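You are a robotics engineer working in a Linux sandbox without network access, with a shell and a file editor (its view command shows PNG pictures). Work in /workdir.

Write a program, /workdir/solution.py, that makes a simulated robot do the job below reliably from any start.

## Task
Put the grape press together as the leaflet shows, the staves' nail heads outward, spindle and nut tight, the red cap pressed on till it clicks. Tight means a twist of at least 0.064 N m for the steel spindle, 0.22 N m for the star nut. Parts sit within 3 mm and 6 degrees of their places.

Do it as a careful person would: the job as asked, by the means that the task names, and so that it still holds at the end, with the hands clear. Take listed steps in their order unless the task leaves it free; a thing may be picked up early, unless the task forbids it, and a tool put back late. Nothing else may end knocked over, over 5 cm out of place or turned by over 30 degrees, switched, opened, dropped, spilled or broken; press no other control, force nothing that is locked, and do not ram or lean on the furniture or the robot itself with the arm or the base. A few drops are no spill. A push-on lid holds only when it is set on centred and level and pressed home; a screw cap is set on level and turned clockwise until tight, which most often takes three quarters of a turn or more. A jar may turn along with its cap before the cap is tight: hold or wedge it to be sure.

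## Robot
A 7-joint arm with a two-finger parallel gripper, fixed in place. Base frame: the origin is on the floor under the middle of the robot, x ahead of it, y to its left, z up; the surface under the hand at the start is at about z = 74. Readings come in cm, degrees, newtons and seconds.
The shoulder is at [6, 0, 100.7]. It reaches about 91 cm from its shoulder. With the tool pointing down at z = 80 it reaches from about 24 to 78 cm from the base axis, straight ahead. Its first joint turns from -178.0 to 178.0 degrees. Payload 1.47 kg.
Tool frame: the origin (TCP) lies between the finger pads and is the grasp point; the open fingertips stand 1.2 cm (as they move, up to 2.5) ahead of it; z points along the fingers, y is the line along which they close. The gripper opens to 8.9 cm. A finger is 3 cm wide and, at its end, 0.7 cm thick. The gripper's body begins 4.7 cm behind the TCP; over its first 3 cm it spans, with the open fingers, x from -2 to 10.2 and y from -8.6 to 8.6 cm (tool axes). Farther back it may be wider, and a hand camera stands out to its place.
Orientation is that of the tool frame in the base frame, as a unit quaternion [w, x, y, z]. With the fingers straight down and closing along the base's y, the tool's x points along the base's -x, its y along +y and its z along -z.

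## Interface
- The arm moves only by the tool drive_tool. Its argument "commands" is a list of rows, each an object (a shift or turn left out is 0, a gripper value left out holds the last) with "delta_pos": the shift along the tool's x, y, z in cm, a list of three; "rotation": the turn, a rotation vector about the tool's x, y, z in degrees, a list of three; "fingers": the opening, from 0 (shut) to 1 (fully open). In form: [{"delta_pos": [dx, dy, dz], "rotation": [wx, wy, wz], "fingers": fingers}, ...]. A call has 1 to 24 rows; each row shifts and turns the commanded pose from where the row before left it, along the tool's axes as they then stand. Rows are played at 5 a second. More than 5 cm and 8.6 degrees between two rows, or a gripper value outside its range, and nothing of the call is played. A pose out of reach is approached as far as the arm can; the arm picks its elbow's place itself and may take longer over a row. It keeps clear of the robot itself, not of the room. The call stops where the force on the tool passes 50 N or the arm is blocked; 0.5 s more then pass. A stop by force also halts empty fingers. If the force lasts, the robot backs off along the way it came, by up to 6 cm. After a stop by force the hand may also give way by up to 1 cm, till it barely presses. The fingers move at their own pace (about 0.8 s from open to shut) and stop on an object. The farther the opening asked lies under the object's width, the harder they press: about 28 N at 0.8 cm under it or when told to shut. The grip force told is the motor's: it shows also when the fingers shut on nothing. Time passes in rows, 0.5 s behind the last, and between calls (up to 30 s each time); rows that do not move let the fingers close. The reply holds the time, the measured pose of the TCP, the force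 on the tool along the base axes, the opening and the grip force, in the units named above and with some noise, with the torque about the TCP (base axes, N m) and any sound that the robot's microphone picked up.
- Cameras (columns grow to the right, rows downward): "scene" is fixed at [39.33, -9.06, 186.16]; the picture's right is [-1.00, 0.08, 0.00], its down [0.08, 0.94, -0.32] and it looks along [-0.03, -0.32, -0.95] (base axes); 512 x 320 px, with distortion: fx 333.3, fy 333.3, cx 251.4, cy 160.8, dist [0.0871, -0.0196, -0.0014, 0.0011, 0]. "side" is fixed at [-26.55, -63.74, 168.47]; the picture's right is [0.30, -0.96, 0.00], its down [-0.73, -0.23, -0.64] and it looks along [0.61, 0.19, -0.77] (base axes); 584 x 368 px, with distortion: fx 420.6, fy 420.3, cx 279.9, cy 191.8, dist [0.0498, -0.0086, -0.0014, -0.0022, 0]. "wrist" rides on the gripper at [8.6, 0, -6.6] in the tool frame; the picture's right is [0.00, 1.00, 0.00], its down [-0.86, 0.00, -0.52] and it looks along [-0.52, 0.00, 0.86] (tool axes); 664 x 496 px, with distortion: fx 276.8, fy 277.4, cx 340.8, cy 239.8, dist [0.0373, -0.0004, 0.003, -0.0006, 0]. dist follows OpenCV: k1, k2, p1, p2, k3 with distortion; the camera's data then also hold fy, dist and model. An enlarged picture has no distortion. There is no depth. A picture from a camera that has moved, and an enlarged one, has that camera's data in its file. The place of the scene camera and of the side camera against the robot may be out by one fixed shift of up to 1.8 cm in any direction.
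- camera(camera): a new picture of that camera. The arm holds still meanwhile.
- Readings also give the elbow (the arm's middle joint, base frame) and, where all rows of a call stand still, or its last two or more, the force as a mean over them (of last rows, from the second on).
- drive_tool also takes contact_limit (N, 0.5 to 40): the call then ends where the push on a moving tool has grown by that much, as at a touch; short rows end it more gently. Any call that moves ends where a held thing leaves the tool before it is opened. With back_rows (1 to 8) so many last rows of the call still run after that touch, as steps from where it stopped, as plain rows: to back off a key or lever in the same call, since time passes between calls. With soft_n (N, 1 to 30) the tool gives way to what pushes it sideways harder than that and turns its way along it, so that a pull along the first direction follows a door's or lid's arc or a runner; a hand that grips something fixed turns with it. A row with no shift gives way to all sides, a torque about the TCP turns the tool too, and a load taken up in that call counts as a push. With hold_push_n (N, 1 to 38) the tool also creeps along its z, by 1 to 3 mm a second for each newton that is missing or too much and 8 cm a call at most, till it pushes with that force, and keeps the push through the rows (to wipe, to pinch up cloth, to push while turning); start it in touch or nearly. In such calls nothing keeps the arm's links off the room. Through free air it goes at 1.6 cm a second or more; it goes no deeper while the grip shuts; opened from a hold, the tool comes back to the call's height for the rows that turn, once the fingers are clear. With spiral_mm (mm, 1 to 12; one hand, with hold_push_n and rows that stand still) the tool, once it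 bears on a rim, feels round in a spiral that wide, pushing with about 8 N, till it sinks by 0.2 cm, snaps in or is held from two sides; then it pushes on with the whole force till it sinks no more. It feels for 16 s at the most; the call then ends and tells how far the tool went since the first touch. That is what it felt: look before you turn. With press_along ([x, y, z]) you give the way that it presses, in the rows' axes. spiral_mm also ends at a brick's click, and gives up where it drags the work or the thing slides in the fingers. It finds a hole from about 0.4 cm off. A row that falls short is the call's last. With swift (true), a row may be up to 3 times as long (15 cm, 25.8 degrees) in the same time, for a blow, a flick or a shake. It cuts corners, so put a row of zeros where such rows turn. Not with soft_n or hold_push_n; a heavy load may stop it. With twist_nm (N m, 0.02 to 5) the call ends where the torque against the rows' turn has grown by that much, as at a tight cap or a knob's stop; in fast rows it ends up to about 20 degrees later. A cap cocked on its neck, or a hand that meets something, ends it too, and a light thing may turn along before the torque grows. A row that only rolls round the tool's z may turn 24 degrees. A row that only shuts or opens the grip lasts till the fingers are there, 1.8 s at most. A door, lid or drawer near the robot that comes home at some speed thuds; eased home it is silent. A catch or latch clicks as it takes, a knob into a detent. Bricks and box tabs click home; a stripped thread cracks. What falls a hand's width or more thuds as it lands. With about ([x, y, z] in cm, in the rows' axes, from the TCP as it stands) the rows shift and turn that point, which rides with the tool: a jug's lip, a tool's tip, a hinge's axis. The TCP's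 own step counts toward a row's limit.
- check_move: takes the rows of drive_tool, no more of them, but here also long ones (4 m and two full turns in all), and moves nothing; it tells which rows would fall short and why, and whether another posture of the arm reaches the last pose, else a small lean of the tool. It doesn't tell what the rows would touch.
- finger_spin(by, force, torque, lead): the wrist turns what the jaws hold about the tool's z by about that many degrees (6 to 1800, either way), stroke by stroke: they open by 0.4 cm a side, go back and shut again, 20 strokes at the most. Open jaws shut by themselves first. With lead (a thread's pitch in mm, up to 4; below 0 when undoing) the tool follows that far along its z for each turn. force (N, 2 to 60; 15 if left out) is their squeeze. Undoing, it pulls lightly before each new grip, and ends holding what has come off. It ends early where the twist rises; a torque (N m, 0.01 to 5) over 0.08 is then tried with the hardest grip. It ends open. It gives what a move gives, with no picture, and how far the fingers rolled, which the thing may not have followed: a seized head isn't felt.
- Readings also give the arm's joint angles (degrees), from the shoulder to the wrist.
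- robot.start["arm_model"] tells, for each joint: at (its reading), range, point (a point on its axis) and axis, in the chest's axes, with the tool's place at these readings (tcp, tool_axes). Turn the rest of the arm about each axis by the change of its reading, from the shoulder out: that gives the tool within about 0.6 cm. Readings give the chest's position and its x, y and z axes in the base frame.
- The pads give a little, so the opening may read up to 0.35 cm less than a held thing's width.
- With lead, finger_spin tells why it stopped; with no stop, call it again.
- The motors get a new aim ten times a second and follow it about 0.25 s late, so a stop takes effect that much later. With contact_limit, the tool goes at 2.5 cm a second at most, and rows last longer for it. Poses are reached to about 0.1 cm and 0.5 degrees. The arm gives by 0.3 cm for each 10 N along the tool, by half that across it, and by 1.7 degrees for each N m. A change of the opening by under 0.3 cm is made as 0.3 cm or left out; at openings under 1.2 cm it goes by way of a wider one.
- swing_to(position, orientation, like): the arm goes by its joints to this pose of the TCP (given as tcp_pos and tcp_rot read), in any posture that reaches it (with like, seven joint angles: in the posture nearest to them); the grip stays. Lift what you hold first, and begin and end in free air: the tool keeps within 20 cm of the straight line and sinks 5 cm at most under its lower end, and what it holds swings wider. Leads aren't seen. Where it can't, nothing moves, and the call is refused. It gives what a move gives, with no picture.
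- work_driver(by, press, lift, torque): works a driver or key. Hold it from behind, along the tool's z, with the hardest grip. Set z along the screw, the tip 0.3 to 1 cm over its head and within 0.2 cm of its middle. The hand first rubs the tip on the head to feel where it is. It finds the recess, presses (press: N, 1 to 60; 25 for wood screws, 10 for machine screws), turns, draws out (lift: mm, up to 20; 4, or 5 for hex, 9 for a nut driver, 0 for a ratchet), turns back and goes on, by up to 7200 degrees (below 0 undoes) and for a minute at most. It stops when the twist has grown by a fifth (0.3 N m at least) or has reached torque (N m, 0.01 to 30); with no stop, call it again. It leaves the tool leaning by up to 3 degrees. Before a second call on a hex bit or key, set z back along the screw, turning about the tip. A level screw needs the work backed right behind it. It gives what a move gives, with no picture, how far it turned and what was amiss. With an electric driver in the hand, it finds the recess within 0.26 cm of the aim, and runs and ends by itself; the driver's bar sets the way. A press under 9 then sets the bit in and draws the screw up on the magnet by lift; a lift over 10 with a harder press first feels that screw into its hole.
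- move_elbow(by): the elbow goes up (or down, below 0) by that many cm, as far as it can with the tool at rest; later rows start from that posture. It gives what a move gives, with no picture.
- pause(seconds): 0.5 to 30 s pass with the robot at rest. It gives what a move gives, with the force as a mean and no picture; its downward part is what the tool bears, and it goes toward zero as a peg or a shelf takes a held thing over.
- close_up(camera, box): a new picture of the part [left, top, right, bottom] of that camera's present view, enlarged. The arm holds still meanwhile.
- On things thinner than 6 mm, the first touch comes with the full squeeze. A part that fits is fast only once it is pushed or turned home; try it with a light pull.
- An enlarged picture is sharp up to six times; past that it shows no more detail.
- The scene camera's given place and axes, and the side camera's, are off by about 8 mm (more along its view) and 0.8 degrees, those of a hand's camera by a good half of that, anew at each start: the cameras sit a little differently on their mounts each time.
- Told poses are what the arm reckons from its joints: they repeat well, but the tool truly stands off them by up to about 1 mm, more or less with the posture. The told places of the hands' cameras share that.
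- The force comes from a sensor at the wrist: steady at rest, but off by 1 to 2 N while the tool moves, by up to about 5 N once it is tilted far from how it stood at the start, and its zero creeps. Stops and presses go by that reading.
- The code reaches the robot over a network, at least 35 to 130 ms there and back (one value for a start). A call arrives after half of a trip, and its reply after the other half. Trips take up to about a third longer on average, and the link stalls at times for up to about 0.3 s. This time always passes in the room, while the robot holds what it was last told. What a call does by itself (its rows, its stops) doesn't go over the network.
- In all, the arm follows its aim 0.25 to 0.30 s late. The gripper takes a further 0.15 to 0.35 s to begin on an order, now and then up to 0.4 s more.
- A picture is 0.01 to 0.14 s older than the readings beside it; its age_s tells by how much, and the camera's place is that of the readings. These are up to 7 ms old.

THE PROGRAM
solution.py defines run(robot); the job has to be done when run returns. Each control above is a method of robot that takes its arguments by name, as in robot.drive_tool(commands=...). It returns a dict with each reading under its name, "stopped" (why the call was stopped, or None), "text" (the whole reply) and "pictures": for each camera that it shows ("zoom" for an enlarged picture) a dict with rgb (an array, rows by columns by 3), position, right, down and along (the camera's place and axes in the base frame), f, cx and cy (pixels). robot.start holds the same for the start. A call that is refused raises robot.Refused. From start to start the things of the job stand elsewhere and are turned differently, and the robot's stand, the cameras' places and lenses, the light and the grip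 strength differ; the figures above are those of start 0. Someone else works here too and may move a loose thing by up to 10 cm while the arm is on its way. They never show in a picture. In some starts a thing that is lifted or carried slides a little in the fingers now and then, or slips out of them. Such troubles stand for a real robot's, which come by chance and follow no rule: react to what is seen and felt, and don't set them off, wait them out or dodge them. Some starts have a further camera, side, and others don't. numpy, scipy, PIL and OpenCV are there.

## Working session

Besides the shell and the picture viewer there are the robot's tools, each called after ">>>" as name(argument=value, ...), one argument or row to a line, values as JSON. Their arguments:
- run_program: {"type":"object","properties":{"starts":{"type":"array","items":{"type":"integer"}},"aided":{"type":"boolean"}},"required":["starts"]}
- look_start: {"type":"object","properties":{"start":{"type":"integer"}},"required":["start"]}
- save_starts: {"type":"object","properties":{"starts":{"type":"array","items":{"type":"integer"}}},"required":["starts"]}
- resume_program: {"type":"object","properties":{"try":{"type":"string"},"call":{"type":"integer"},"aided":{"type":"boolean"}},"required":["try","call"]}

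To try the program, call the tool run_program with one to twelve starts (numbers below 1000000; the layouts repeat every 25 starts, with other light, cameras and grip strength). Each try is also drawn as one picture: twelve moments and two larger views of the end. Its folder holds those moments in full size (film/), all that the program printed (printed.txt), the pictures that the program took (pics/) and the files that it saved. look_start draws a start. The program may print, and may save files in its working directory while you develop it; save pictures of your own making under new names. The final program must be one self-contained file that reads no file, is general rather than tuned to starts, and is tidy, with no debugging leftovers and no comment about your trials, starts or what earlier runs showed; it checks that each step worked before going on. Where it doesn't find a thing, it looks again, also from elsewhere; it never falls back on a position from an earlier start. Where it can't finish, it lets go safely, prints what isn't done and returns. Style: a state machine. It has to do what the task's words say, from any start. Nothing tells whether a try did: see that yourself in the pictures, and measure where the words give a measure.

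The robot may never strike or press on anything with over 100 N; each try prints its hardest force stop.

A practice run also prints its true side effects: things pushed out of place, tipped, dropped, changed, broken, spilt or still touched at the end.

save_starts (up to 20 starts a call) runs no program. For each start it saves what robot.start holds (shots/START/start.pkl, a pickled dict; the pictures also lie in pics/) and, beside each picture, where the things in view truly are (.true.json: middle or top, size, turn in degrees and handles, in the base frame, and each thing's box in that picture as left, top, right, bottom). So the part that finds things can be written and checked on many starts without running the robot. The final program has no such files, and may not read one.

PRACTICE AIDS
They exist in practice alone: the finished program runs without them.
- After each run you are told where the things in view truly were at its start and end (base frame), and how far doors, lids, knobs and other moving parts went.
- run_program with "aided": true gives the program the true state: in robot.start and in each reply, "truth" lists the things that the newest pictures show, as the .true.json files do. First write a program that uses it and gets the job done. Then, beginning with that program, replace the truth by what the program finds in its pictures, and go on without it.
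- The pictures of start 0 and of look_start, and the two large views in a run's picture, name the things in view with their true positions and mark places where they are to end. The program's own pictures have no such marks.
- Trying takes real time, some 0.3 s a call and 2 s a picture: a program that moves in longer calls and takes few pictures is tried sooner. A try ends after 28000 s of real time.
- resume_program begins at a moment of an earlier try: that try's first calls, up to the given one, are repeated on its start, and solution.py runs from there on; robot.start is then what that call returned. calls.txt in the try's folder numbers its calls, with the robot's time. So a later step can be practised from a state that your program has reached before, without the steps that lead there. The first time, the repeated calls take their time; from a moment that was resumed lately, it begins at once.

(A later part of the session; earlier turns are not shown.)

```bash
cd /workdir/dev; cat p6_world.py p5_arm.py
```

```text
# ---------------------------------------------------------------- what stands where, and room to move

class Thing:
    """One thing on the table. Its pose is None while it is unknown or in the hand, and doubtful if it may lie otherwise.

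    `hint` is where it was lost, `barren` lists the places where a close look did not show it,
    and `failures` counts the steps that went wrong with it.
    """

    def __init__(self, kind):
        self.kind, self.base, self.local, self.doubtful = kind, None, None, kind is SPOUT
        self.hint, self.barren, self.failures = None, [], 0

    @property
    def pose(self):
        return self.local if self.base is None else self.base.pose @ self.local

    @property
    def middle(self):
        return apply(self.pose, self.kind.centre)

    def put(self, T, base=None):
        """Sets the pose. With a base, the thing follows when that is found elsewhere."""
        self.base, self.local = base, T if base is None else inv(base.pose) @ T


def summits(P, cell=0.3):
    """The highest of the points over each cell of the table."""
    P = P[np.argsort(-P[:, 2])]
    return P[np.unique(np.round(P[:, :2] / cell) @ (10000, 1), return_index=True)[1]]


def corners(boxes):
    B = boxes.reshape(-1, 3, 2)
    return np.concatenate([B[:, (0, 1, 2), (i, j, k)] for i in (0, 1) for j in (0, 1) for k in (0, 1)])


def rise(T, boxes, P, margin):
    """How far boxes in the frame T must go straight up to stand a margin clear above the points."""
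    C = apply(T, corners(boxes))
    low, high = C.min(0) - 1.8 * margin, C.max(0) + 1.8 * margin
    P = P[(P > low).all(1) & (P[:, :2] < high[:2]).all(1)]
    Q, down = apply(inv(T), P), np.where(np.abs(T[2, :3]) < 1e-6, 1e-6, -T[2, :3])
    ends = np.sort((boxes.reshape(-1, 3, 2) + (-margin, margin)) / down[:, None], 2)
    Q = (Q / down).astype(np.float32)
    most = 0.0
    for enter, leave in ends.transpose(0, 2, 1):
        last = (leave - Q).min(1)
        most = last[last > (enter - Q).max(1)].max(initial=most)
    return float(most)


def arch(z):
    """The lowest concave curve over the values."""
    z, i = np.array(z, float), 0
    while i < len(z) - 1:
        j = i + 1 + int(((z[i + 1:] - z[i]) / np.arange(1, len(z) - i)).argmax())
        z[i:j + 1], i = np.linspace(z[i], z[j], j - i + 1), j
    return z


class World:
    """The things as last seen, and the free room between them."""

    def __init__(self, chain):
        self.chain, self.outline = chain, None
        self.pan, self.leaflet, self.rack, self.stand = Thing(PAN), Thing(LEAFLET), Thing(RACK), Thing(STAND)
        self.parts = [Thing(kind) for kind in (SPINDLE, GRID, BOARD, BOARD, HOOP, CUP, PLATE, NUT, CAP, SPOUT, *[STAVE] * 10)]

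    def known(self, *skip):
        return [thing for thing in (self.pan, self.leaflet, self.rack, self.stand, *self.parts)
                if thing.local is not None and thing not in skip]

    def riders(self, base):
        return [thing for thing in self.parts if thing.base is base]

    def points(self, *skip):
        return summits(np.vstack([np.zeros((1, 3))] + [apply(t.pose, t.kind.dots) for t in self.known(*skip)]))

    def covers(self, kind, T, *skip):
        """The meshes, with their poses, that may hide some of a thing at a pose."""
        return [(other.kind.mesh, other.pose) for other in self.known(self.leaflet, *skip)
                if np.linalg.norm(other.middle - apply(T, kind.centre)) < other.kind.radius + kind.radius + 8]

    def on_table(self, p):
        """How far inside the table's edge a place is."""
        return cv2.pointPolygonTest(self.outline, (float(p[0]), float(p[1])), True)

    def level(self, p):
        """The height of the flat surface at a place."""
        if self.rack.local is not None:
            x, y, _ = apply(inv(self.rack.pose), p)
            if abs(x) < 5.5 and -17 < y < 12:
                return TABLE + 2.05
        if self.pan.local is not None:
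            x, y, _ = apply(inv(self.pan.pose), p)
            if -9.9 < x < 19.7 and abs(y) < 9.8:
                return TABLE + (8.6 if np.hypot(x, y) < 9 else 1.0)
        return TABLE

    def lift(self, T, width, P, load=None, floor=TABLE, margin=1.2):
        """How far the tool must go up for the arm and its load to be well clear of the points and the floor."""
        frames = [(T, hand_boxes(width)), self.chain.forearm(T)] + ([(T @ load[1], load[0].bounds)] if load else [])
        return max(max(rise(F, boxes, P, margin), floor + margin - apply(F, corners(boxes))[:, 2].min())
                   for F, boxes in frames)

    def route(self, start, goal, width, load=None):
        """Tool poses up from the start, round the shoulder over everything and down to the goal."""
        chain, P = self.chain, self.points()
        a, b = chain.polar(start), chain.polar(goal)
        b[0] = a[0] + wrap(b[0] - a[0])
        pace = np.array([1 / 4.2 * np.radians(max(a[1], b[1])), 1 / 4.2, 1 / 4.2, 1 / 7.8, 1 / 7.8, 1 / 7.8])
        floor = TABLE + (8.5 if np.linalg.norm(start[:2, 3] - goal[:2, 3]) > 12 else 0)
        for pull, lean in ((0, 0), (4, 0), (0, 15), (8, 0), (4, 15), (0, 30), (14, 0), (10, 20), (20, 10)):
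            t = np.linspace(0, 1, int(2.5 * np.linalg.norm((b - a) * pace) + pull + lean / 2) + 2)[:, None]
            Q = a + t * (b - a) + np.minimum(1, 4 * np.minimum(t, 1 - t)) * (0, -pull, 0, lean, 0, 0)
            Q[:, 2] += [self.lift(chain.from_polar(*q), width, P, load, floor if 0.2 < u < 0.8 else TABLE)
                        for q, u in zip(Q, t[:, 0])]
            Q[1:-1, 2] = ndimage.maximum_filter1d(Q[:, 2], 3)[1:-1]
            Q[:, 2] = arch(Q[:, 2])
            steps = np.diff(Q, axis=0) * pace
            way = np.r_[0, np.cumsum(np.maximum(np.linalg.norm(steps[:, :3], axis=1), np.linalg.norm(steps[:, [0, 3, 4, 5]], axis=1)))]
            marks = np.linspace(0, way[-1], int(way[-1]) + 2)
            poses = [chain.from_polar(*q) for q in np.stack([np.interp(marks, way, column) for column in Q.T], 1)]
            if chain.spare(np.array(poses[1:-1] + [goal])).min() > -0.1:
                up, down = poses[0][2, 3] - start[2, 3] > 0.2, poses[-1][2, 3] - goal[2, 3] > 0.2
                return poses[:1] * 2 * int(up) + poses[1:] + [poses[-1], goal] * int(down)
        raise Trouble("there is no free way for the arm")

    def vantage(self, point, roll, width, away=11.0):
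        """A tool pose with about this roll from which the camera sees a point from near by."""
        P, bearing = self.points(), self.chain.polar(shift(*point) @ DOWN)[0]
        for lean in range(0, 61, 10):
            T = self.chain.from_polar(bearing, 50, 0, lean, 0, roll * (1 - lean / 80))
            T = shift(*(point - apply(T, (1.5, 0, away)))) @ T
            T = shift(z=self.lift(T, width, P)) @ T
            if self.chain.spare(T) > 1.5:
                return T
        raise Trouble("a place is out of the camera's reach")

    def hover(self, T, width):
        """A tool pose a little back from a grip, leaning outward if need be, from which the camera sees the thing."""
        P, pivot = self.points(), flat(*T[:3, 3], self.chain.polar(T)[0])
        for lean in (0, 8, 16, -8, 24, -16, 32, -24, 40, -32):
            H = shift(z=1.5) @ pivot @ turn(y=-lean) @ inv(pivot) @ T @ shift(z=-5)
            H = shift(z=self.lift(H, width, P)) @ H
            if self.chain.spare(H) > 0.5:
                return H
        raise Trouble("a place is out of the camera's reach")

    def free_spots(self, thing, rest, near, avoid=()):
        """Poses on the bare table, in easy reach, where a thing could be set down in a resting pose."""
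        grid = plane_grid(self.chain.shoulder, 160, 2.0, TABLE)
        taken = np.ones(grid.shape[:2], np.uint8)
        cv2.fillConvexPoly(taken, np.int32((self.outline[:, 0] - grid[0, 0, :2]) * 2), 0)
        cells = np.int32(np.round((np.vstack([self.points(thing), *avoid]) - grid[0, 0])[:, :2] * 2).clip(0, 320))
        taken[cells[:, 1], cells[:, 0]] = 1
        room = ndimage.distance_transform_edt(1 - taken) / 2
        places = grid[::4, ::4].reshape(-1, 3)
        distance = np.linalg.norm(places[:, :2] - self.chain.shoulder[:2], axis=1)
        places = places[(distance > 36) & (distance < 65) & (room[::4, ::4].ravel() > 1)]
        spins = [turn(z=a) @ rest for a in range(0, 360, 30)]
        feet = np.array([apply(S, summits(thing.kind.dots, 1.0))[:, :2] for S in spins])
        cells = np.int32(np.round((places[:, None, None, :2] + feet - grid[0, 0, :2]) * 2).clip(0, 320))
        gap = room[cells[..., 1], cells[..., 0]].min(2)
        cost = np.linalg.norm(places - near, axis=1) / 8 - np.minimum(gap.mean(1), 6) + 99 * (gap.max(1) < 1.5)
        chosen = []
        for k in np.argsort(cost)[:np.count_nonzero(cost < 50)]:
            if len(chosen) < 3 and all(np.linalg.norm(places[k] - places[j]) > 7 for j in chosen):
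                chosen.append(k)
        return [[shift(*places[k]) @ S for S, g in zip(spins, gap[k]) if g >= 1.5] for k in chosen]


# ---------------------------------------------------------------- choosing a grip

class Station:
    """Equally good poses of a thing at which the hand is to take it or let it go, with one of the grips.

    The hand may let go up to `drop` above them, is best rolled by about `roll` and leans by `lean` at most.
    """

    def __init__(self, world, thing, poses, grips, drop=0.0, roll=0.0, lean=70.0):
        self.world, self.kind, self.poses, self.grips, self.drop = world, thing.kind, poses, grips, drop
        self.points, self.ways = world.points(thing), {}
        self.tools = np.array(poses)[None] @ np.array([G for G, _, _ in grips])[:, None]
        _, _, _, outward, sideways, rolls = np.moveaxis(world.chain.polar(self.tools), -1, 0)
        slant = np.abs(self.tools[..., 2, 1])
        self.bounds = (np.abs(rolls - roll) / 250 + np.maximum(np.abs(rolls) - 145, 0) / 20 + np.abs(sideways) / 50
                       + np.maximum(-outward / 30, outward / 150) + 2 * slant)
        hands = {width: corners(hand_boxes(width)) for width in {width for _, width, _ in grips}}
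        lowest = np.array([(T[:, 2, :3] @ hands[width].T).min(1) + T[:, 2, 3] for T, (_, width, _) in zip(self.tools, grips)])
        self.bounds[(lowest < TABLE + 0.1) | (np.abs(rolls) > 165) | (np.abs(sideways) > 55) | (outward < -50)
                    | (self.tools[..., 2, 2] > -np.cos(np.radians(lean))) | (slant > 0.65)
                    | (world.chain.spare(self.tools) < 0.3)] = np.inf

    def best(self, g):
        """The best way to use grip g here, as (cost, tool pose, the thing's pose, opening), or None."""
        if g not in self.ways:
            self.ways[g] = self.try_grip(g)
        return self.ways[g]

    def try_grip(self, g):
        G, width, _ = self.grips[g]
        world, best, fits = self.world, None, {}
        Q, shut = apply(inv(G), self.kind.dots)[:, None], np.vstack([hand_boxes(width + 0.25), hand_boxes(width + 1.2)])
        if ((Q > shut[:, ::2]) & (Q < shut[:, 1::2])).all(2).any():
            return None
        for k in np.argsort(self.bounds[g]):
            cost, T = self.bounds[g, k], self.tools[g, k]
            if cost == np.inf or best and cost > best[0] - 0.15:
                break
            for opening, extra in ((min(width + 1.6, 8.8), 0.0), (min(width + 0.8, 8.8), 0.2), (min(width + 2.6, 8.8), 0.5)):
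                boxes, attitude = np.vstack([hand_boxes(opening), hand_boxes(width)[:4]]), (opening, *T[2, :3].round(2))
                if attitude not in fits:
                    fits[attitude] = rise(T, hand_boxes(opening - 0.5), apply(self.poses[k], self.kind.dots), 0.0) == 0
                if best and cost + extra > best[0] or not fits[attitude] or apply(T, corners(boxes))[:, 2].min() < TABLE + 0.1:
                    continue
                above = rise(T, boxes, self.points, 0.25)
                if above > self.drop + 0.01 or rise(*world.chain.forearm(T), self.points, 0.5) > 0:
                    continue
                lift = world.lift(T, opening, self.points, None if self.kind is PAN else (self.kind, inv(G)))
                spare = world.chain.spare(shift(z=lift) @ T)
                tight = rise(T, boxes, self.points, 0.8) > above + 0.7
                total = cost + extra + 0.5 * above + 0.6 * tight + 0.25 * max(2.5 - spare, 0)
                if spare > 0.1 and (best is None or total < best[0]):
                    best = total, T, self.poses[k], opening
        return best


class Plan:
    """A grip with the tool's poses and openings for taking a thing and for letting it go."""

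    def __init__(self, grip, loose, take, leave):
        self.grip, self.width, _ = grip
        _, self.take, self.source, self.opening = take
        _, self.leave, self.target, self.release = leave
        self.loose, self.least = loose, 0.35 if loose else self.width - 0.55


def choose_grip(source, target):
    """The easiest grip that works at both stations, or None."""
    grips = source.grips
    own = np.array([cost for _, _, cost in grips])
    bounds = own + source.bounds.min(1) + target.bounds.min(1)
    found, stations = [], sorted((target, source), key=lambda station: -len(station.ways))
    for g in np.argsort(bounds):
        if bounds[g] == np.inf or len(found) >= 12 or found and bounds[g] > min(f[0] for f in found) - 0.2:
            break
        if all(station.best(g) for station in stations):
            take, leave = source.best(g), target.best(g)
            found.append((own[g] + take[0] + leave[0], Plan(grips[g], grips is not source.kind.grips, take, leave)))
    for _, plan in sorted(found, key=lambda f: f[0]):
        if source.world.chain.solve([plan.take, plan.leave])[1].all():
            return plan
    return None
# ---------------------------------------------------------------- the arm

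FULL_OPENING = 8.9


class Trouble(Exception):
    """A step did not go as planned."""


class Dropped(Trouble):
    """The thing in the hand has left it."""


class Chain:
    """The arm's joints: where they put the tool, and which angles reach a pose."""

    def __init__(self, start):
        model = start["arm_model"]
        chest = pose(start["chest position"], np.array(start["chest axes"]).T)
        self.zero, self.range = np.array(model["at"]), np.array(model["range"])
        self.points = apply(chest, model["point"])
        self.axes = unit(np.array(model["axis"]) @ chest[:3, :3].T)
        self.tool = chest @ pose(model["tcp"], Rotation.from_matrix(np.array(model["tool_axes"]).T).as_matrix())
        self.shoulder = self.points[0]

    def forward(self, Q):
        """Tool poses, joint places and joint axes for rows of joint angles."""
        T, step = np.tile(np.eye(4), (2, len(Q), 1, 1))
        places, axes = [], []
        for point, axis, angle in zip(self.points, self.axes, np.radians(Q - self.zero).T):
            places.append(T[:, :3, :3] @ point + T[:, :3, 3])
            axes.append(T[:, :3, :3] @ axis)
            step[:, :3, :3] = Rotation.from_rotvec(angle[:, None] * axis).as_matrix()
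            step[:, :3, 3] = point - step[:, :3, :3] @ point
            T = T @ step
        return T @ self.tool, np.stack(places, 1), np.stack(axes, 1)

    def polar(self, T):
        """Bearing, distance, height, outward lean, sideways lean and roll of tool poses."""
        d = T[..., :2, 3] - self.shoulder[:2]
        c, s = np.moveaxis(unit(d), -1, 0)[..., None]
        out, side, up = c * T[..., 0, :3] + s * T[..., 1, :3], c * T[..., 1, :3] - s * T[..., 0, :3], T[..., 2, :3]
        lean = unit(np.stack([out[..., 2], side[..., 2]], -1)) * np.degrees(np.arccos(np.clip(-up[..., 2:], -1, 1)))
        roll = np.degrees(np.arctan2(side[..., 0] + out[..., 1], side[..., 1] - out[..., 0]))
        return np.stack([np.degrees(np.arctan2(d[..., 1], d[..., 0])), np.linalg.norm(d, axis=-1), T[..., 2, 3],
                         lean[..., 0], lean[..., 1], wrap(roll + 180)], -1)

    def from_polar(self, bearing, distance, height, outward=0.0, sideways=0.0, roll=0.0):
        return (flat(*self.shoulder[:2], height, bearing) @ shift(distance)
                @ turn(sideways, -outward) @ DOWN @ turn(z=roll - 180))

    def distance(self, T):
        return np.linalg.norm(T[..., :2, 3] - self.shoulder[:2], axis=-1)

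    def wrist(self, T):
        """Where the forearm ends, from the shoulder, when the arm stretches least."""
        z = T[..., :3, 2]
        W = T[..., :3, 3] - 24.67 * z - self.shoulder
        return W - 7.6 * unit(W - (W * z).sum(-1, keepdims=True) * z)

    def spare(self, T):
        """How much reach is left at tool poses."""
        span = np.linalg.norm(self.wrist(T), axis=-1)
        return np.minimum(64.5 - span, span - 20)

    def forearm(self, T):
        """A frame at the forearm's end, its z towards the raised elbow, and the forearm's box in it."""
        W = self.wrist(T)
        span = np.linalg.norm(W)
        side = unit(np.cross((0, 0, 1), W))
        angle = np.arccos(np.clip((span ** 2 + 35.1 ** 2 - 29.8 ** 2) / (2 * span * 35.1), -1, 1))
        z = Rotation.from_rotvec(side * angle).apply(-W / span)
        return pose(W + self.shoulder, np.c_[np.cross(side, z), side, z]), np.array([(-6, 6, -7, 7, -5, 30)])

    def solve(self, goals):
        """Joint angles for tool poses, elbow up, and whether each is reached with room to spare."""
        goals = np.array(goals)
        Q = np.array([(p[0], p[1] - 40, 0, 200 - 1.8 * p[1], 0, 60 - p[3], p[5]) for p in map(self.polar, goals)])
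        Q[:, 3] = np.maximum(Q[:, 3], 65)
        for _ in range(40):
            T, places, axes = self.forward(Q)
            turned = Rotation.from_matrix(goals[:, :3, :3] @ T[:, :3, :3].transpose(0, 2, 1)).as_rotvec()
            error = np.c_[(goals[:, :3, 3] - T[:, :3, 3]) / 30, turned][..., None]
            Jt = np.concatenate([np.cross(axes, T[:, None, :3, 3] - places) / 30, axes], 2)
            J = Jt.transpose(0, 2, 1)
            Ji = Jt @ np.linalg.inv(J @ Jt + 2e-4 * np.eye(6))
            ease = -np.radians(Q * (0, 0, 0.3, 0, 0.1, 0, 0))[..., None]
            step = (Ji @ (error - J @ ease) + ease)[..., 0]
            Q += np.degrees(step) * np.minimum(1, 0.35 / np.maximum(np.abs(step).max(1, keepdims=True), 1e-9))
            Q[:, 3] = np.maximum(Q[:, 3], 27)
        within = ((Q > self.range[:, 0] + 8) & (Q < self.range[:, 1] - 8)).all(1)
        return Q, within & (np.linalg.norm(error[..., 0], axis=1) < 0.004)


class Arm:
    """The robot's controls, with the commanded pose (aim), the last readings and the load, as (kind, pose in the hand)."""

    def __init__(self, robot):
        self.robot, self.chain, self.mount = robot, Chain(robot.start), MOUNT
        self.heard, self.load = [], None
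        self.read(robot.start)
        self.aim = self.tool

    def read(self, reply):
        self.reply = reply
        self.tool = pose(reply["tcp_pos"], Rotation.from_quat(np.roll(reply["tcp_rot"], -1)).as_matrix())
        self.force = np.array(reply.get("mean force", reply["ft_force"]), float)
        self.twist, self.width, self.joints = reply["moment"][2], reply["gripper_width"], np.array(reply["joint angles"])
        if reply.get("heard"):
            self.heard.append(str(reply["heard"]))
        stopped = reply.get("stopped")
        if self.load and stopped and "left the tool" in stopped:
            self.load, self.aim = None, self.tool
            raise Dropped("it slipped out of the fingers")
        return stopped

    def follow(self, poses, **options):
        """Plays one row for each pose. Returns why the robot stopped early, or None."""
        for first in range(0, len(poses), 24):
            part = [self.aim] + list(poses[first:first + 24])
            steps = [inv(a) @ b for a, b in zip(part, part[1:])]
            rows = [{"delta_pos": s[:3, 3].tolist(), "rotation": rotvec(s).tolist()} for s in steps]
            stopped = self.read(self.robot.drive_tool(commands=rows, **options))
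            self.aim = self.tool if stopped or "hold_push_n" in options else part[-1]
            if stopped:
                return stopped
        return None

    def line(self, *goals, step=4.5, angle=8.0, **options):
        """Straight moves through the goals, in rows of at most `step` cm and `angle` degrees."""
        poses = [self.aim]
        for goal in goals:
            start = poses[-1]
            way, spin = goal[:3, 3] - start[:3, 3], rotvec(inv(start) @ goal)
            n = int(np.ceil(max(np.linalg.norm(way) / step, np.linalg.norm(spin) / angle, 1e-6)))
            poses += [shift(*(way * k / n)) @ start @ turn(*(spin * k / n)) for k in range(1, n + 1)]
        return self.follow(poses[1:], **options)

    def roll(self, by, angle=22.5, sink=0.0, **options):
        n = int(np.ceil(abs(by) / angle))
        return self.follow([self.aim @ flat(0, 0, sink * k / n, by * k / n) for k in range(1, n + 1)], **options)

    def rest(self, rows=2, **options):
        return self.follow([self.aim] * rows, **options)

    def fingers(self, width):
        self.read(self.robot.drive_tool(commands=[{"fingers": float(np.clip(width / FULL_OPENING, 0, 1))}]))

    def raise_elbow(self):
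        if abs(self.joints[2]) > 25:
            self.read(self.robot.move_elbow(by=20))

    def settle(self):
        """Lets the arm come to rest in free air, and counts further moves from where it really is."""
        self.rest(1)
        self.aim = self.tool

    def picture(self):
        self.settle()
        return View(self.robot.camera(camera="wrist")["pictures"]["wrist"], self.tool[:3, 3], self.mount, self.width)
```

```bash
cd /workdir/dev; cat p0_head.py p2_parts.py
```

```text
"""Assembles the grape press, step by step as its leaflet shows.

Lengths are in cm, angles in degrees, poses are 4x4 matrices in the base frame.
"""
import cv2
import numpy as np
from scipy import ndimage
from scipy.optimize import least_squares
from scipy.spatial import ConvexHull
from scipy.spatial.transform import Rotation

TABLE = 74.0


# ---------------------------------------------------------------- poses

def pose(p=(0, 0, 0), R=np.eye(3)):
    T = np.eye(4)
    T[:3, :3], T[:3, 3] = R, p
    return T


def shift(x=0.0, y=0.0, z=0.0):
    return pose((x, y, z))


def turn(x=0.0, y=0.0, z=0.0):
    return pose(R=Rotation.from_rotvec([x, y, z], degrees=True).as_matrix())


def flat(x, y, z, yaw=0.0):
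    """The pose of a thing that stands upright."""
    return shift(x, y, z) @ turn(z=yaw)


def nudge(d):
    """A small motion from three shifts and a rotation vector."""
    return pose(d[:3], Rotation.from_rotvec(d[3:6], degrees=True).as_matrix())


def inv(T):
    return pose(-T[:3, :3].T @ T[:3, 3], T[:3, :3].T)


def apply(T, P):
    return np.asarray(P, float) @ T[:3, :3].T + T[:3, 3]


def rotvec(T):
    return Rotation.from_matrix(T[:3, :3]).as_rotvec(degrees=True)


def yaw_of(T):
    return np.degrees(np.arctan2(T[1, 0] - T[0, 1], T[0, 0] + T[1, 1]))


def tilt_of(T):
    return np.degrees(np.arccos(np.clip(T[2, 2], -1, 1)))


def wrap(a, period=360.0):
    return (a + period / 2) % period - period / 2


def unit(v):
    return v / np.maximum(np.linalg.norm(v, axis=-1, keepdims=True), 1e-12)


DOWN = turn(y=180)


# ---------------------------------------------------------------- the things of the job

def tip(width):
    """How far the fingertips stand ahead of the TCP at an opening."""
    return np.sqrt(5.5 ** 2 - (width / 2 - 0.9) ** 2) - 2.99


def hand_boxes(width):
    """The hand and wrist as boxes (x0, x1, y0, y1, z0, z1) in the tool frame."""
    w, t = width / 2, tip(width)
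    finger = [(1.5, 0.7, t - 0.8, t), (1.5, 1.45, t - 7, t - 0.75), (1.2, 2.4, -7, t - 4.4),
              (1.0, 3.5, -7.5, t - 5.2), (0.9, min(5.3, 8.7 - w), -10, t - 5.85)]
    return np.array([(-x, x, *sorted((s * w, s * (w + u))), z0, z1) for x, u, z0, z1 in finger for s in (-1, 1)] + [
        (-2.1, 3.3, -5.2, 5.2, -16, -4.6), (-2.8, 3.3, -5.2, 5.2, -16, -7), (-5.5, -2, -1.7, 1.7, -11.7, -7.8),
        (7.3, 10.9, -1.4, 1.4, -9.5, -5.8), (3, 9, -1.8, 1.8, -16, -9.7), (-5, 5, -5, 5, -36, -14)])


def hand_mesh(width):
    """What the wrist camera sees of the hand, a little larger than it is."""
    return Mesh([], [box(*b[:4] + (-0.1, 0.1, -0.03, 0.03), max(b[4], -8), b[5] + 0.1) for b in hand_boxes(width)[:11]])


def pinch(point, closing, width, depths, tilts=range(-180, 180, 10), cost=0.0, asides=(0, -0.9, 0.9)):
    """Grips that close along a level axis of a thing, as (tool pose in its frame, width, cost).

    The point lies on the pads, one of the depths behind the fingertips and one of the asides from
    their middle. At tilt 0 the fingers point down the thing's z; the first depth is the best.
    """
    grips = []
    for side in (0, 180):
        for tilt in tilts:
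            for k, depth in enumerate(depths):
                for aside in asides:
                    G = (flat(*point, closing - 90 + side) @ turn(y=tilt) @ DOWN
                         @ shift(aside, 0, depth - tip(width)))
                    grips.append((G, width, cost + abs(tilt) / 40 + 0.5 * k + abs(aside)))
    return grips


def nip(point, width, cost):
    """Slanting grips along x with a corner of the pads, for a thin thing that lies flat."""
    return pinch(point, 0, width, [0.25], [*range(-60, -19, 10), *range(20, 61, 10)], cost, (-1.22, 1.22))


def loosened(grips):
    """The grips turned askew: good enough to move a thing to a better place, though it may turn in the fingers."""
    return [(G @ shift(z=tip(width) - 0.5) @ skew @ shift(z=0.5 - tip(wide)), wide, cost + abs(a) / 20)
            for G, width, cost in grips[::3] for a in (-28, -15, 15, 28)
            for skew, span in ((turn(z=a), 3.0), (turn(x=a), 1.6))
            for wide in [(width + span * np.sin(np.radians(abs(a)))) / np.cos(np.radians(a))] if wide < 8]


class Kind:
    """A sort of thing: its coloured solids, the turns that leave it the same and the grips that hold it.

    It can lie in so many `ways`. `nails` are the places of dark nail heads on the face that looks along -y.
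    """

    def __init__(self, name, skins, grips=(), fold=1, flips=None, blank=(), ways=1, nails=()):
        self.name, self.grips, self.colour, self.nails = name, list(grips), skins[-1][0], nails
        self.skins = [(colour, Mesh(solids)) for colour, solids in skins]
        self.mesh = Mesh([solid for _, solids in skins for solid in solids], blank)
        self.dots, self.centre = self.mesh.dots(), self.mesh.centre()
        self.bounds = np.c_[self.mesh.V.min(0), self.mesh.V.max(0)].reshape(1, 6)
        self.radius = np.linalg.norm(self.mesh.V - self.centre, axis=1).max()
        self.round = fold == 0
        self.same = [turn(z=a) for a in np.arange(0, 360, 360 / (fold or 18))]
        if flips is not None:
            self.same += [S @ shift(z=flips) @ turn(x=180) for S in self.same]
        self.rests = [self.resting(np.array([0, 0, -1.0]))] if ways == 1 else self.find_rests()[:ways]

    def resting(self, down):
        """The pose on the level z = 0, its middle over the origin, with that direction down."""
        axis = np.cross(down, (0, 0, -1))
        angle = np.degrees(np.arccos(np.clip(-down[2], -1, 1)))
        T = turn(*(unit(axis) * angle)) if np.linalg.norm(axis) > 1e-6 else turn(x=angle)
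        return shift(*-apply(T, self.centre)[:2], -apply(T, self.mesh.V)[:, 2].min()) @ T

    def find_rests(self):
        """The different ways in which it can lie on a level, upright first and then the lowest."""
        planes = ConvexHull(self.mesh.V).equations
        normals, heights = planes[:, :3], -(planes[:, :3] @ self.centre + planes[:, 3])
        feet = self.centre + normals * heights[:, None]
        steady = (feet @ normals.T + planes[:, 3]).max(1) < 1e-5
        downs = []
        for n in normals[steady][np.argsort(normals[steady, 2])]:
            if all(max(n @ S[:3, :3] @ d for S in self.same) < 0.97 for d in downs):
                downs.append(n)
        rests = [self.resting(n) for n in downs]
        return rests[:1] + sorted(rests[1:], key=lambda T: apply(T, self.centre)[2])

    def offset(self, T, goal):
        """How far a pose is from a goal, in cm and degrees, and the like goal that is nearest."""
        if self.round:
            likes = [goal @ S @ turn(z=yaw_of(inv(goal @ S) @ T)) for S in self.same[::18]]
        else:
            likes = [goal @ S for S in self.same]
        angles = [np.linalg.norm(rotvec(inv(G) @ T)) for G in likes]
        G = likes[int(np.argmin(angles))]
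        return np.linalg.norm(apply(T, self.centre) - apply(G, self.centre)), min(angles), G


def around(solid, count, phase=0.0):
    return [moved(solid, turn(z=phase + 360 * k / count)) for k in range(count)]


def tube(outer, inner, z0, z1, n=36, phase=0.0):
    return lathe([(outer, z0), (outer, z1), (inner, z1), (inner, z0)], n, phase, hollow=True)


def stave_solid(foot=0.0):
    sections = [(foot, 1.39, -0.55), (7.2, 1.39, -0.55), (7.22, 1.39, -0.25), (8.5, 1.39, -0.25), (8.8, 1.21, 0.0)]
    return loft([level(rect(-x, x, y, 0.55), z) for z, x, y in sections])


def pan_kind():
    def ten_sided(profile):
        return lathe([(a / np.cos(np.pi / 10), z) for a, z in profile], 10, hollow=True)

    def wedge(inset, z):
        return level([(5.4, inset - 0.244), (6.565, inset - 0.623), (6.565, 0.623 - inset), (5.4, 0.244 - inset)], z)

    lug, hole = rect(8.5, 11.75, -1.3, 1.3), rect(9.85, 11.15, -0.65, 0.65)
    red = [tube(9.19, 8.665, 6.3, 8.18, 24, 7.5), tube(8.6, 0.53, 6.4, 7.0, 24, 7.5),
           ten_sided([(5.19, 6.9), (5.19, 8.44), (5.04, 8.6), (4.77, 8.6), (4.77, 6.9)]),
           ten_sided([(6.74, 6.9), (6.74, 8.6), (6.52, 8.6), (6.37, 8.44), (6.37, 6.9)]),
           loft([level(lug, 4.1), level(lug, 6.05), level(hole, 6.05), level(hole, 4.1)], capped=False),
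           *around(loft([wedge(0, 6.9), wedge(0, 8.44), wedge(0.15, 8.6)]), 10)]
    base = [box(-9.93, 19.74, -9.76, 9.76, 0, 1.0), moved(tube(2.75, 2.41, 0.95, 1.68, 32), shift(15.97)),
            *around(moved(lathe([(0.5, 1.5), (0.5, 2.1)], 12), shift(10.97)), 4, 45)]
    legs = around(loft([level(rect(9, 10.4, -0.9, 0.9), 1.2), level(rect(6.5, 8.5, -0.9, 0.9), 6.4)]), 4, 45)
    grips = [grip for a in (-90, -54, 54, 90)
             for grip in pinch((*circle(5.755, 1, a)[0], 8.1), a, 1.97, [0.4], (0,), abs(a) / 100, (0,))]
    return Kind("pan", [("wood", base), ("red", red)], grips, blank=legs)


def rack_kind(slots):
    """The rack, with staves in the given slots."""
    return Kind("rack", [("wood", [box(-5.5, 5.5, -17, 12, 0, 2.05)] + [moved(stave_solid(1.2), S) for S in slots])])


def board_kind():
    arc = np.radians(np.linspace(1.7, 178.3, 19))
    outline = np.vstack([5.07 * np.c_[np.cos(arc), np.sin(arc)], [(-1.25, 0.15), (-1.25, 1.26), (1.25, 1.26), (1.25, 0.15)]])
    solids = [prism(outline, 0, 1.13), box(-1.98, 1.98, 1.6, 3.0, 1.11, 7.98)]
    grips = pinch((0, 2.3, 7.2), 0, 3.96, [0.8]) + pinch((0, 2.3, 7.2), 90, 1.4, [0.8], cost=0.6)
    return Kind("pressing board", [("oak", solids)], grips + pinch((0, 2.3, 5.5), 0, 3.96, [0.6], cost=2), ways=3)


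def spout_kind():
    peg = loft([level(rect(-r, r, -r, r), z) for r, z in ((0.42, -1.75), (0.6, -1.55), (0.6, 0.05))])
    solids = [box(-1, 4.6, -1.25, 1.25, 0, 0.29), peg, *around(box(-2.8, 2.8, 1.01, 1.25, 0.28, 1.46), 2)]
    solids[2:] = [moved(wall, shift(1.8)) for wall in solids[2:]]
    grips = (pinch((3.1, 0, 0.75), 90, 2.5, [0.7, 0.35], cost=0.2) + pinch((1.9, 0, 0.75), 90, 2.5, [0.7, 0.35])
             + pinch((1.8, 0, 0.5), 0, 5.6, [0.6, 0.25, -0.1], cost=1.5) + pinch((0.3, 0, 0.75), 90, 2.5, [0.6], cost=1.0)
             + [(shift(2.9, side * 0.9, 0.73) @ turn(x=-side * 90) @ G, width, cost)
                for side in (-1, 1) for G, width, cost in pinch((0, 0, 0), 90, 1.46, [0.5], range(-40, 41, 10), 2.5)])
    spout = Kind("spout", [("grey", solids)], grips, ways=6)
    spout.rests.insert(1, spout.resting(np.array([0, 0, -1.0])))  # set down on its peg, it tips into the first rest
    return spout


SLOTS = [flat(x, y, 0.8) for y in (-10, -5, 0, 5, 10) for x in (-2.5, 2.5)]
PAN = pan_kind()
RACK = rack_kind([])
STAND = Kind("stand", [("wood", [lathe([(3.0, 0), (3.0, 1.63)]), lathe([(1.2, 1.6), (1.2, 4.53)], 24)])], fold=0)
LEAFLET = Kind("leaflet", [("paper", [
    loft([level(rect(x, x + 8, 15.5 * u - 0.5, 22 - 5 * u), 27.5 * u) for u in np.linspace(0, 1, 5)]) for x in range(-24, 24, 8)])])
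SPINDLE = Kind("spindle", [("grey", [lathe([(0.42, 0), (0.5, 0.1), (0.5, 1.0), (0.6, 1.02), (0.6, 15.05), (0.48, 15.2)], 20)])],
               pinch((0, 0, 12.2), 0, 1.2, [1.5], (0,)) + pinch((0, 0, 13.6), 0, 1.2, [1.0], cost=1.0)
               + pinch((0, 0, 9.5), 0, 1.2, [0.4], cost=2.5) + nip((0, 0, 9.5), 1.2, 3.0), fold=0, ways=2)
GRID = Kind("drain grid", [("white", [lathe([(4.7, 0), (4.7, 1.6)], 48), tube(1.1, 0.65, 1.55, 3.4, 24)])],
            pinch((0, 0, 2.8), 0, 2.2, [0.55, 0.3], range(-180, 180, 6)), fold=0, ways=3)
STAVE = Kind("stave", [("oak", [stave_solid()])],
             pinch((0, 0.15, 8.0), 90, 0.8, [0.45]) + pinch((0, 0.05, 7.7), 0, 2.78, [0.7, 0.35], cost=2.0)
             + nip((0, 0, 6.6), 2.78, 2.5) + nip((0, 0.15, 7.7), 2.78, 2.6) + nip((0, -0.05, 7.5), 2.78, 2.6)
             + [grip for z in (6.0, 4.0, 1.1) for grip in pinch((0, 0, z), 0, 2.78, [0.5], cost=4.2 - z / 4)]
             + [grip for z in (6.0, 1.0) for grip in pinch((0, 0, z), 90, 1.1, [0.7], cost=4.2 - z / 4)],
             ways=5, nails=[(0, -0.56, 2.85), (0, -0.56, 5.88)])
HOOP = Kind("hoop", [("black", [tube(6.7, 6.4, 0, 1.38, 48), *around(box(6.5, 9.36, -0.49, 0.49, 0.1, 1.28), 2)])],
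            pinch((8.4, 0, 0.7), 90, 1.0, [0.45, 0.2], range(-40, 41, 10)), fold=2, flips=1.38)
BOARD = board_kind()
PLATE = Kind("thrust plate", [("red", [lathe([(2.79, 0), (2.79, 1.0), (0.78, 1.0), (0.66, 0.88), (0.66, 0)], 40, hollow=True)])],
             pinch((0, 0, 0.6), 0, 5.55, [0.42, 0.15], range(-50, 51, 10)), fold=0, flips=1.0)
NUT = Kind("star nut", [("black", [tube(1.39, 0.64, 0, 2.0, 32), *around(box(1, 2.63, -0.49, 0.49, 0.65, 1.87), 4)])],
           pinch((0, 0, 1.25), 0, 5.4, [0.7, 0.35]), fold=4, ways=4)
CAP = Kind("cap", [("red", [lathe([(1.09, 0), (1.09, 1.39), (0.7, 1.8)], 32)])],
           pinch((0, 0, 0.85), 0, 2.18, [0.55, 0.25]), fold=0, ways=3)
CUP = Kind("cup", [("blue", [lathe([(2.3, 0), (2.69, 2.43), (2.8, 4.42), (2.47, 4.42), (2.0, 0.3)], hollow=True),
                             lathe([(2.1, 0.02), (2.1, 0.3)], 12)])],
           pinch((0, 0, 3.4), 0, 5.55, [0.9, 0.4]), fold=0, ways=3)
SPOUT = spout_kind()
```

```bash
cd /workdir/dev; cat ev.py lg.py dv.py; ls /workdir; ls /workdir/runs 2>/dev/null | tail; python ev.py 024
```

```text
import sys,re,glob
run=sys.argv[1]; only=sys.argv[2:]
for d in sorted(glob.glob(f'/workdir/runs/{run}_start*'),key=lambda d:int(d.split('start')[1])):
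    s=d.split('start')[1]
    if only and s not in only: continue
    out=[];k=None;t=0
    for l in open(d+'/log.txt'):
        m=re.match(r'(\d+)/\d+ \[(\d+)\] (\w+) ?(.*)',l)
        if m:
            t=m[1]
            if m[2]!=k: k=m[2]; out.append('|')
            if m[3]=='approach':
                n=m[4].split(' w')[0].split()[-1][:4]; to=m[4].split('-> ')[1]; out.append(n+('~' if '~' in m[4] else '')+('' if to=='pan' else '>'+to.replace('table','')))
            elif m[3] in('find','examine','feel','resume'): out.append({'find':'F','examine':'E','feel':'f','resume':'R'}[m[3]])
        elif 'TROUBLE' in l: out.append('DROP@'+t if 'injected' in l else f'!{t}:'+l.strip()[8:].replace('the ','')[:45]+'!')
        elif 'GAVE UP' in l or 'Error' in l: out.append('**'+l.strip()+'**')
    print(s,re.sub(r'(\| stav )+(?=\|)',lambda m:'| %d*st '%(len(m[0])//7),' '.join(out)),f'[{k}] {t}s')
import sys,re,glob
s=sys.argv[1]; d='/workdir/runs/'+s if '_' in s else sorted(glob.glob(f'/workdir/runs/*_start{s}'))[-1]
a,b=(float(x) for x in sys.argv[2].split('-')) if len(sys.argv)>2 else (0,1e9)
out=[];t=0
for l in open(d+'/log.txt'):
    l=re.sub(r'\s+',' ',l.strip()).replace('[ ','[').replace(' ]',']').replace('-0. ','0 ').replace('0. ','0 ').replace('-0.]','0]').replace('0.]','0]').replace('0.','.').replace(', ',' ')
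    l=re.sub(r'stopped in row \d+: ','',l); l=re.sub(r'the force on the tool changed.*?\[','TOUCH [',l); l=re.sub(r'the torque grew.*?\[','TWIST [',l); l=re.sub(r'(\d)\. ',r'\1 ',l)
    m=re.match(r'(\d+)/\d+ \[(\d+)\] (\w+)(.*)',l)
    if m:
        t=int(m[1])
        if a<=t<=b and m[3] not in('choose','prepare'): out.append(('\n%d[%s] '%(t,m[2]) if m[3] in('approach','find','examine','recover','carry','check','feel') else ' | ')+m[3].upper()+m[4])
    elif a<=t<=b:
        if l.startswith('pic') and '-v' not in sys.argv: l='#'+l.split()[1]
        out.append('; '+l.replace('fit ',''))
print(''.join(out))
import sys,pickle,os
D='/workdir/dev/'
for _f in sorted(os.listdir(D)):
    if _f[0]=='p' and _f[1].isdigit() and _f.endswith('.py'): exec(compile(open(D+_f).read(),D+_f,'exec'))
from mont import mont
np.set_printoptions(precision=3,suppress=True,linewidth=200)
def load(run,mount=MOUNT):
    S=pickle.load(open(f'/workdir/runs/{run}/shots.pkl','rb'))
    V=[View(s[1],s[2],mount) for s in S]
    if run.startswith('020'):
        st=pickle.load(open(f'/workdir/shots/{run[9:]}/start.pkl','rb')); off=Rotation.from_quat(np.roll(st['tcp_rot'],-1)).as_matrix().T@(np.array(st['pictures']['wrist']['position'])-st['tcp_pos'])
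        V=[View(s[1],np.array(s[1]['position'])-v.tool[:3,:3]@off,mount) for s,v in zip(S,V)]
    for v,s in zip(V,S): v.name=s[0]
    return V
def overlay(v,items,k=1,crop=None,covers=()):
    im=cv2.resize(v.rgb,None,fx=k,fy=k,interpolation=cv2.INTER_CUBIC)
    for mesh,T in items:
        t=Trace(v,mesh,inv(v.cam)@T,covers,most=1500)
        for u,a in zip(t.uv,t.along):
            p=(u+0.5)*k-0.5
            cv2.line(im,tuple(np.int32((p-a*k*0.7)*16)),tuple(np.int32((p+a*k*0.7)*16)),(0,255,255),1,cv2.LINE_AA,4)
    return im
def fit_shape(build,par,free,groups,mount_sigma=0,reaches=(.4,.3,.2,.12,.08,.05,.04,.04),verbose=True,psig=(1,1,0,0,0,5)):
    """groups: list of dict(views, T, name); build(name,par)->Mesh"""
    from scipy.optimize import least_squares
    ng=len(groups); x=np.zeros(len(free)+6*ng+6)
    sig=np.r_[[0.3]*len(free),np.concatenate([g.get('sig',psig) for g in groups]),np.ones(6)*mount_sigma]
    fr=np.nonzero(sig)[0]
    def state(x):
        p=dict(par); p.update({k:par[k]+x[i] for i,k in enumerate(free)})
        out=[];cache={}
        for gi,g in enumerate(groups):
            if g['name'] not in cache: cache[g['name']]=build(g['name'],p)
            m=cache[g['name']]; T=g['T']@nudge(x[len(free)+6*gi:])
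            for v in g['views']: out.append((v,m,inv(v.cam@nudge(x[-6:]))@T))
        return p,out
    for reach in reaches:
        tr=[Trace(*e,most=800).search(reach) for e in state(x)[1]]
        def err(x):
            o=[]
            for t,(v,m,T) in zip(tr,state(x)[1]):
                t.P=m.V[t.E[:,0]]*(1-t.t)+m.V[t.E[:,1]]*t.t; o.append(t.errors(T))
            return np.concatenate(o)
        e=err(x); J=np.stack([(err(x+1e-3*(np.arange(len(x))==i))-e)/1e-3 for i in fr],1)
        wt=np.concatenate([t.weight for t in tr]); wd=np.concatenate([np.full(len(t.weight),max(.8,t.reach/3)) for t in tr]); st=np.zeros(len(fr))
        for _ in range(6):
            w=.15*wt/(1+((e+J@st)/wd)**2)**2/wd**2
            H=J.T@(J*w[:,None])+np.diag(sig[fr]**-2.); st=-np.linalg.solve(H,J.T@(w*e)+x[fr]/sig[fr]**2)
        x[fr]+=st
    sp=np.zeros(len(x)); sp[fr]=np.sqrt(np.diag(np.linalg.inv(H)))
    e=err(x); p=state(x)[0]
    if verbose:
        print('inl',np.mean((abs(e)<1.2)&(wt>0)),'med',np.median(abs(e[wt>0])))
        print({k:(round(float(p[k]),3),round(float(sp[i]),3)) for i,k in enumerate(free)})
    Ts=[g['T']@nudge(x[len(free)+6*gi:]) for gi,g in enumerate(groups)]
    if verbose:
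        for T in Ts: print(T[:3,3],round(yaw_of(T),2),round(tilt_of(T),2))
        if mount_sigma: print('mount',x[-6:],sp[-6:])
    return p,Ts,x[-6:]
def ortho(v,T,x0,x1,y0,y1,res=40,grid=1):
    xs=np.arange(x0,x1,1/res); ys=np.arange(y1,y0,-1/res)
    P=np.dstack([*np.meshgrid(xs,ys),np.zeros((len(ys),len(xs)))])
    im=v.sample(v.rgb,v.project(apply(T,P))).copy()
    if grid:
        for x in np.arange(np.ceil(x0),x1,grid):
            for y in np.arange(np.ceil(y0),y1,grid):
                cv2.circle(im,(int((x-x0)*res),int((y1-y)*res)),2 if (x==0 or y==0) else 1,(0,255,255) if x%5 or y%5 else (255,255,0),-1)
    return im
def tri(obs):
    A=np.zeros((3,3));b=np.zeros(3)
    for v,uv in obs:
        d=unit(v.on_level([uv],0)[0]-v.cam[:3,3]); Pm=np.eye(3)-np.outer(d,d); A+=Pm;b+=Pm@v.cam[:3,3]
    p=np.linalg.solve(A,b); return p,[np.round(v.project(p)-uv,1) for v,uv in obs]
import json
def truth(s):
    th=json.load(open(f'/workdir/shots/{s}/pics/000_scene.true.json'))['things']; o={}
    for t in th: o.setdefault(t['name'],[]).append(flat(*t['centre'][:2],74,t['yaw']))
    return o
import glob
KINDS={k.name:k for k in (PAN,RACK,STAND,SPINDLE,GRID,STAVE,HOOP,BOARD,PLATE,NUT,CAP,CUP,SPOUT)}
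def rundir(s,k=-1):
    return '/workdir/runs/'+s if isinstance(s,str) else sorted(glob.glob(f'/workdir/runs/*_start{s}'))[k]
def metas(s,k=-1):
    out={}
    with open(rundir(s,k)+'/meta.pkl','rb') as f:
        while True:
            try: m=pickle.load(f); out[m['n']]=m
            except EOFError: return out
def view_of(m,mount=None,tone=None):
    R=m['tool'][:3,:3]@MOUNT[:3,:3]; f,c,d=m['lens']
    v=View(dict(rgb=cv2.imdecode(m['png'],1),f=f[0],fy=f[1],cx=c[0],cy=c[1],dist=d,right=R[:,0],down=R[:,1],along=R[:,2]),m['tool'][:3,3],m['mount'] if mount is None else mount,m['width'])
    tone=m['tone'] if tone is None else tone
    return classify(v,tone) if tone is not None else v
class FakeBot:
    Refused=ValueError
    def __init__(s,d): s.start=pickle.load(open(d+'/start.pkl','rb'))
def job_of(s,m=None,k=-1):
    d=rundir(s,k); job=Job(FakeBot(d)); m=m or pickle.load(open(d+'/end.pkl','rb')); w=job.world; ths=[w.pan,w.leaflet,w.rack,w.stand,*w.parts]
    for t,(l,b) in zip(ths,m['things']): t.local,t.base=l,None if b is None else ths[b]
    w.outline=m['outline']; job.arm.mount=m['mount']; job.eyes.tone=m['tone']; job.arm.load=m['load'] and (KINDS[m['load'][0]],m['load'][1])
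    job.thing=None if m['thing'] is None else ths[m['thing']]; job.done=[w.parts[i] for i in m['done']]
    if 'tool' in m: job.arm.tool=job.arm.aim=m['tool']; job.arm.width=m['width']
    if w.pan.local is not None: job.steps=leaflet_steps(w)
    return job
def crop(v,items,p,size=240,k=4):
    return cv2.getRectSubPix(overlay(v,items,k),(size,size),tuple(map(float,v.project(p)*k)))
RATED=[]; _l0=leaders
def leaders(kind,rated,count):
    if isinstance(rated,list): RATED[:]=[rated]
    return _l0(kind,rated,count)
def top(kind,n=3):
    R=RATED[0]
    return [([m for m,X in R if X is T][0],T) for T in _l0(kind,R,n)]
__pycache__
dev
dev_bak1
dev_bak2
pics
runs
shots
solution.py
start0
tmp
023_start6
023_start7
023_start8
023_start9
024_start11
024_start2
024_start3
024_start6
024_start7
024_start8
2 | E spou>0 E spou | spin DROP@182 F E !214:there is no way to grip spindle! E !240:there is no way to grip spindle! E !271:there is no way to grip spindle! E !298:there is no way to grip spindle! E !324:there is no way to grip spindle! **GAVE UP spindle** grid DROP@351 F E grid | stav DROP@440 stav | 1*st | stav E stav>rack !572:fingers missed stave! stav DROP@598 stav | boar DROP@658 boar | cup DROP@706 F E cup f f f f f f f f !815:cup does not go in! E cup f f f f f f f f !914:cup does not go in! E cup f f f f f f f f !1012:cup does not go in! E cup f f f f f f f f !1112:cup does not go in! E cup f f f f f f f f !1212:cup does not go in! **GAVE UP cup** [6] 1242s
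3 | E spou | spin DROP@134 F E !170:there is no way to grip spindle! E !202:there is no way to grip spindle! E !232:there is no way to grip spindle! E !266:there is no way to grip spindle! E spin>stand f E spin f f !438:pan is not where it was! f f **GAVE UP spindle** F grid !497:fingers missed drain grid! E !519:there is no way to grip drain grid! E grid !556:fingers missed drain grid! E grid !593:fingers missed drain grid! E F E grid>0 !668:fingers missed drain grid! E grid !712:fingers missed drain grid! **GAVE UP drain grid** stav F stav E stav !776:fingers missed stave! stav !790:fingers missed stave! stav DROP@817 stav !845:pan is not where it was! F stav | 1*st | stav DROP@977 stav f f f | boar DROP@1066 boar | cup DROP@1127 F E cup f f f f f f f f !1238:cup does not go in! E cup f f f f f f f f !1338:cup does not go in! E cup f f f f f f f f !1434:cup does not go in! E cup f f f f f f f f !1530:cup does not go in! E cup f f f f f f f f !1624:cup does not go in! **GAVE UP cup** [5] 1657s
6 | E spou>0 E spou | spin DROP@190 F E spin | grid !390:fingers missed drain grid! E grid DROP@450 F E grid | stav DROP@552 stav | 1*st | stav DROP@636 stav | boar DROP@688 boar | cup DROP@748 F E cup f f f f f f f f !845:cup does not go in! E cup f f f f f f f f !944:cup does not go in! E cup f f f f f f f f !1041:cup does not go in! E cup f f f f f f f f !1142:cup does not go in! E cup f f f f f f f f !1239:cup does not go in! **GAVE UP cup** [7] 1270s
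7 | E spou !108:it slipped out of fingers! F E spou f | spin DROP@233 F E spin>stand f f f f f f f f !343:spindle does not go in! E spin>stand E spin f f f f f f f f !627:spindle does not go in! E !656:there is no way to grip spindle! E !684:there is no way to grip spindle! E !713:there is no way to grip spindle! **GAVE UP spindle** grid DROP@740 F E grid | stav DROP@835 stav | stav f | stav DROP@947 stav | boar DROP@998 boar | cup DROP@1053 F E cup>80 !1114:fingers met something on their way to cup! E cup>80 !1156:fingers met something on their way to cup! E cup>80 !1173:arm did not get through (stopped in row 19: f! E cup>80 !1208:arm did not get through (stopped in row 23: f! E cup>80 !1265:fingers met something on their way to cup! **GAVE UP cup** [6] 1289s
8 | E spou | spin DROP@142 F E spin>stand !208:stand is not where it was! F E spin>stand E spin f f f f f f f f !531:spindle does not go in! E !560:there is no way to grip spindle! E !589:there is no way to grip spindle! E !619:there is no way to grip spindle! **GAVE UP spindle** grid DROP@650 F E grid f | stav DROP@752 stav | 1*st | stav DROP@844 stav | boar DROP@896 boar | cup DROP@957 F E cup>0 f f f f f f f f !1056:cup does not go in! E cup>0 f f f f f !1139:arm did not get through (stopped in row 1: fo! E cup>0 f f f f f f f f !1232:cup does not go in! E cup>0 f !1291:arm did not get through (stopped in row 1: fo! E cup>0 f f f !1360:arm did not get through (stopped in row 1: fo! **GAVE UP cup** [6] 1392s
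11 | E spou f | spin DROP@138 F E !168:there is no way to grip spindle! E !202:there is no way to grip spindle! E !234:there is no way to grip spindle! E !266:there is no way to grip spindle! E !301:there is no way to grip spindle! **GAVE UP spindle** grid DROP@338 F E grid | stav DROP@438 stav | 1*st | stav E stav>89 DROP@556 stav F stav f f | boar DROP@661 boar>0 E boar | cup DROP@766 F E cup f f f f f f f f !869:cup does not go in! E cup f f f f f f f f !971:cup does not go in! E F E cup f f f f f f f f !1124:cup does not go in! E cup f f f f f f f f !1229:cup does not go in! E F !1255:cup is not to be seen! **GAVE UP cup** [6] 1324s
```

```bash
cd /workdir/dev; python lg.py 024_start2 170-245; echo; python lg.py 024_start2 690-770
```

```text
 | GRASP | INJECT; INJECT spindle [6.3 12.2 8.9]; TROUBLE injected | TRACE_DROP
188[1] FIND; #21; #22; spindle r.70 s.61 [-.07 -.04 0] [0 0 -1.4]; spindle r.70 s.64 [.09 -.21 0] [0 0 -1.3]; spindle r.70 s.31 [-.04 -.09 0] [0 0 0]
199[1] EXAMINE; #23; #24; #25; out spindle 1.06 [71.1 -33.4 74.6] [-.99 -.13 .01] 1.03 [7.9 -33.1 74.6] [-.97 .26 .01]; TROUBLE there is no way to grip the spindle
214[1] RECOVER
228[1] EXAMINE; #26; #27; #28; out spindle .99 [7.9 -33.2 74.6] [-.88 -.47 0] .97 [71.1 -33.4 74.6] [-.54 -.84 .01]; TROUBLE there is no way to grip the spindle
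240[1] RECOVER

 | RELEASE [.18 .02 -.03] F [.2 .7 1.]
691[5] CHECK; #70; pan+ r.25 s.74 [.02 0 0] [0 0 .1]; pressing board r.50 s.83 [-.02 .07 0] [-.5 -.2 -.4]
693[6] APPROACH cup w5.5 o7.2 take [-38 45 79 0 0 -8.] leave [-8 62 80 0 0 77.] -> pan; #71; cup r.70 s.84 [-.02 -.08 0] [0 0 0] | GRASP | INJECT; INJECT cup [8.1 3.5 9.6]; stop None thud [49.38 -24.59 88.28] F [.3 .0 .8] M [-.05 .04 .01] w 7.0; TROUBLE injected | TRACE_DROP; #72; #73; cup r.50 s.05 [0 -.01 .05] [.1 0 0]; colour .00; colour .00
721[6] FIND; #74; #75; cup r.70 s.93 [-.05 .05 0] [0 0 .2]; cup r.70 s.52 [-.03 -.04 0] [0 0 -1.1]; cup r.70 s.51 [.03 .03 0] [0 0 .8]; cup r.70 s.37 [.11 -.32 0] [0 0 .1]
731[6] EXAMINE; #76; #77; #78; out cup 1.25 [48.9 -24.7 76.1] [.01 0 -1.] .82 [49 -24.6 77.2] [.13 -.12 .98]
744[6] APPROACH cup w5.5 o7.2 take [-30 50 79 0 0 0] leave [-8 62 80 0 0 77.] -> pan; #79; cup r.25 s.84 [.01 0 0] [0 -.2 0] | GRASP
766[6] CARRY w 5.45 F [.4 .1 .3]; #80; cup r.25 s.88 [-.1 .02 .1] [.1 -.8 0]; pan+ r.25 s.74 [-.03 .02 -.02] [0 0 .1]
```

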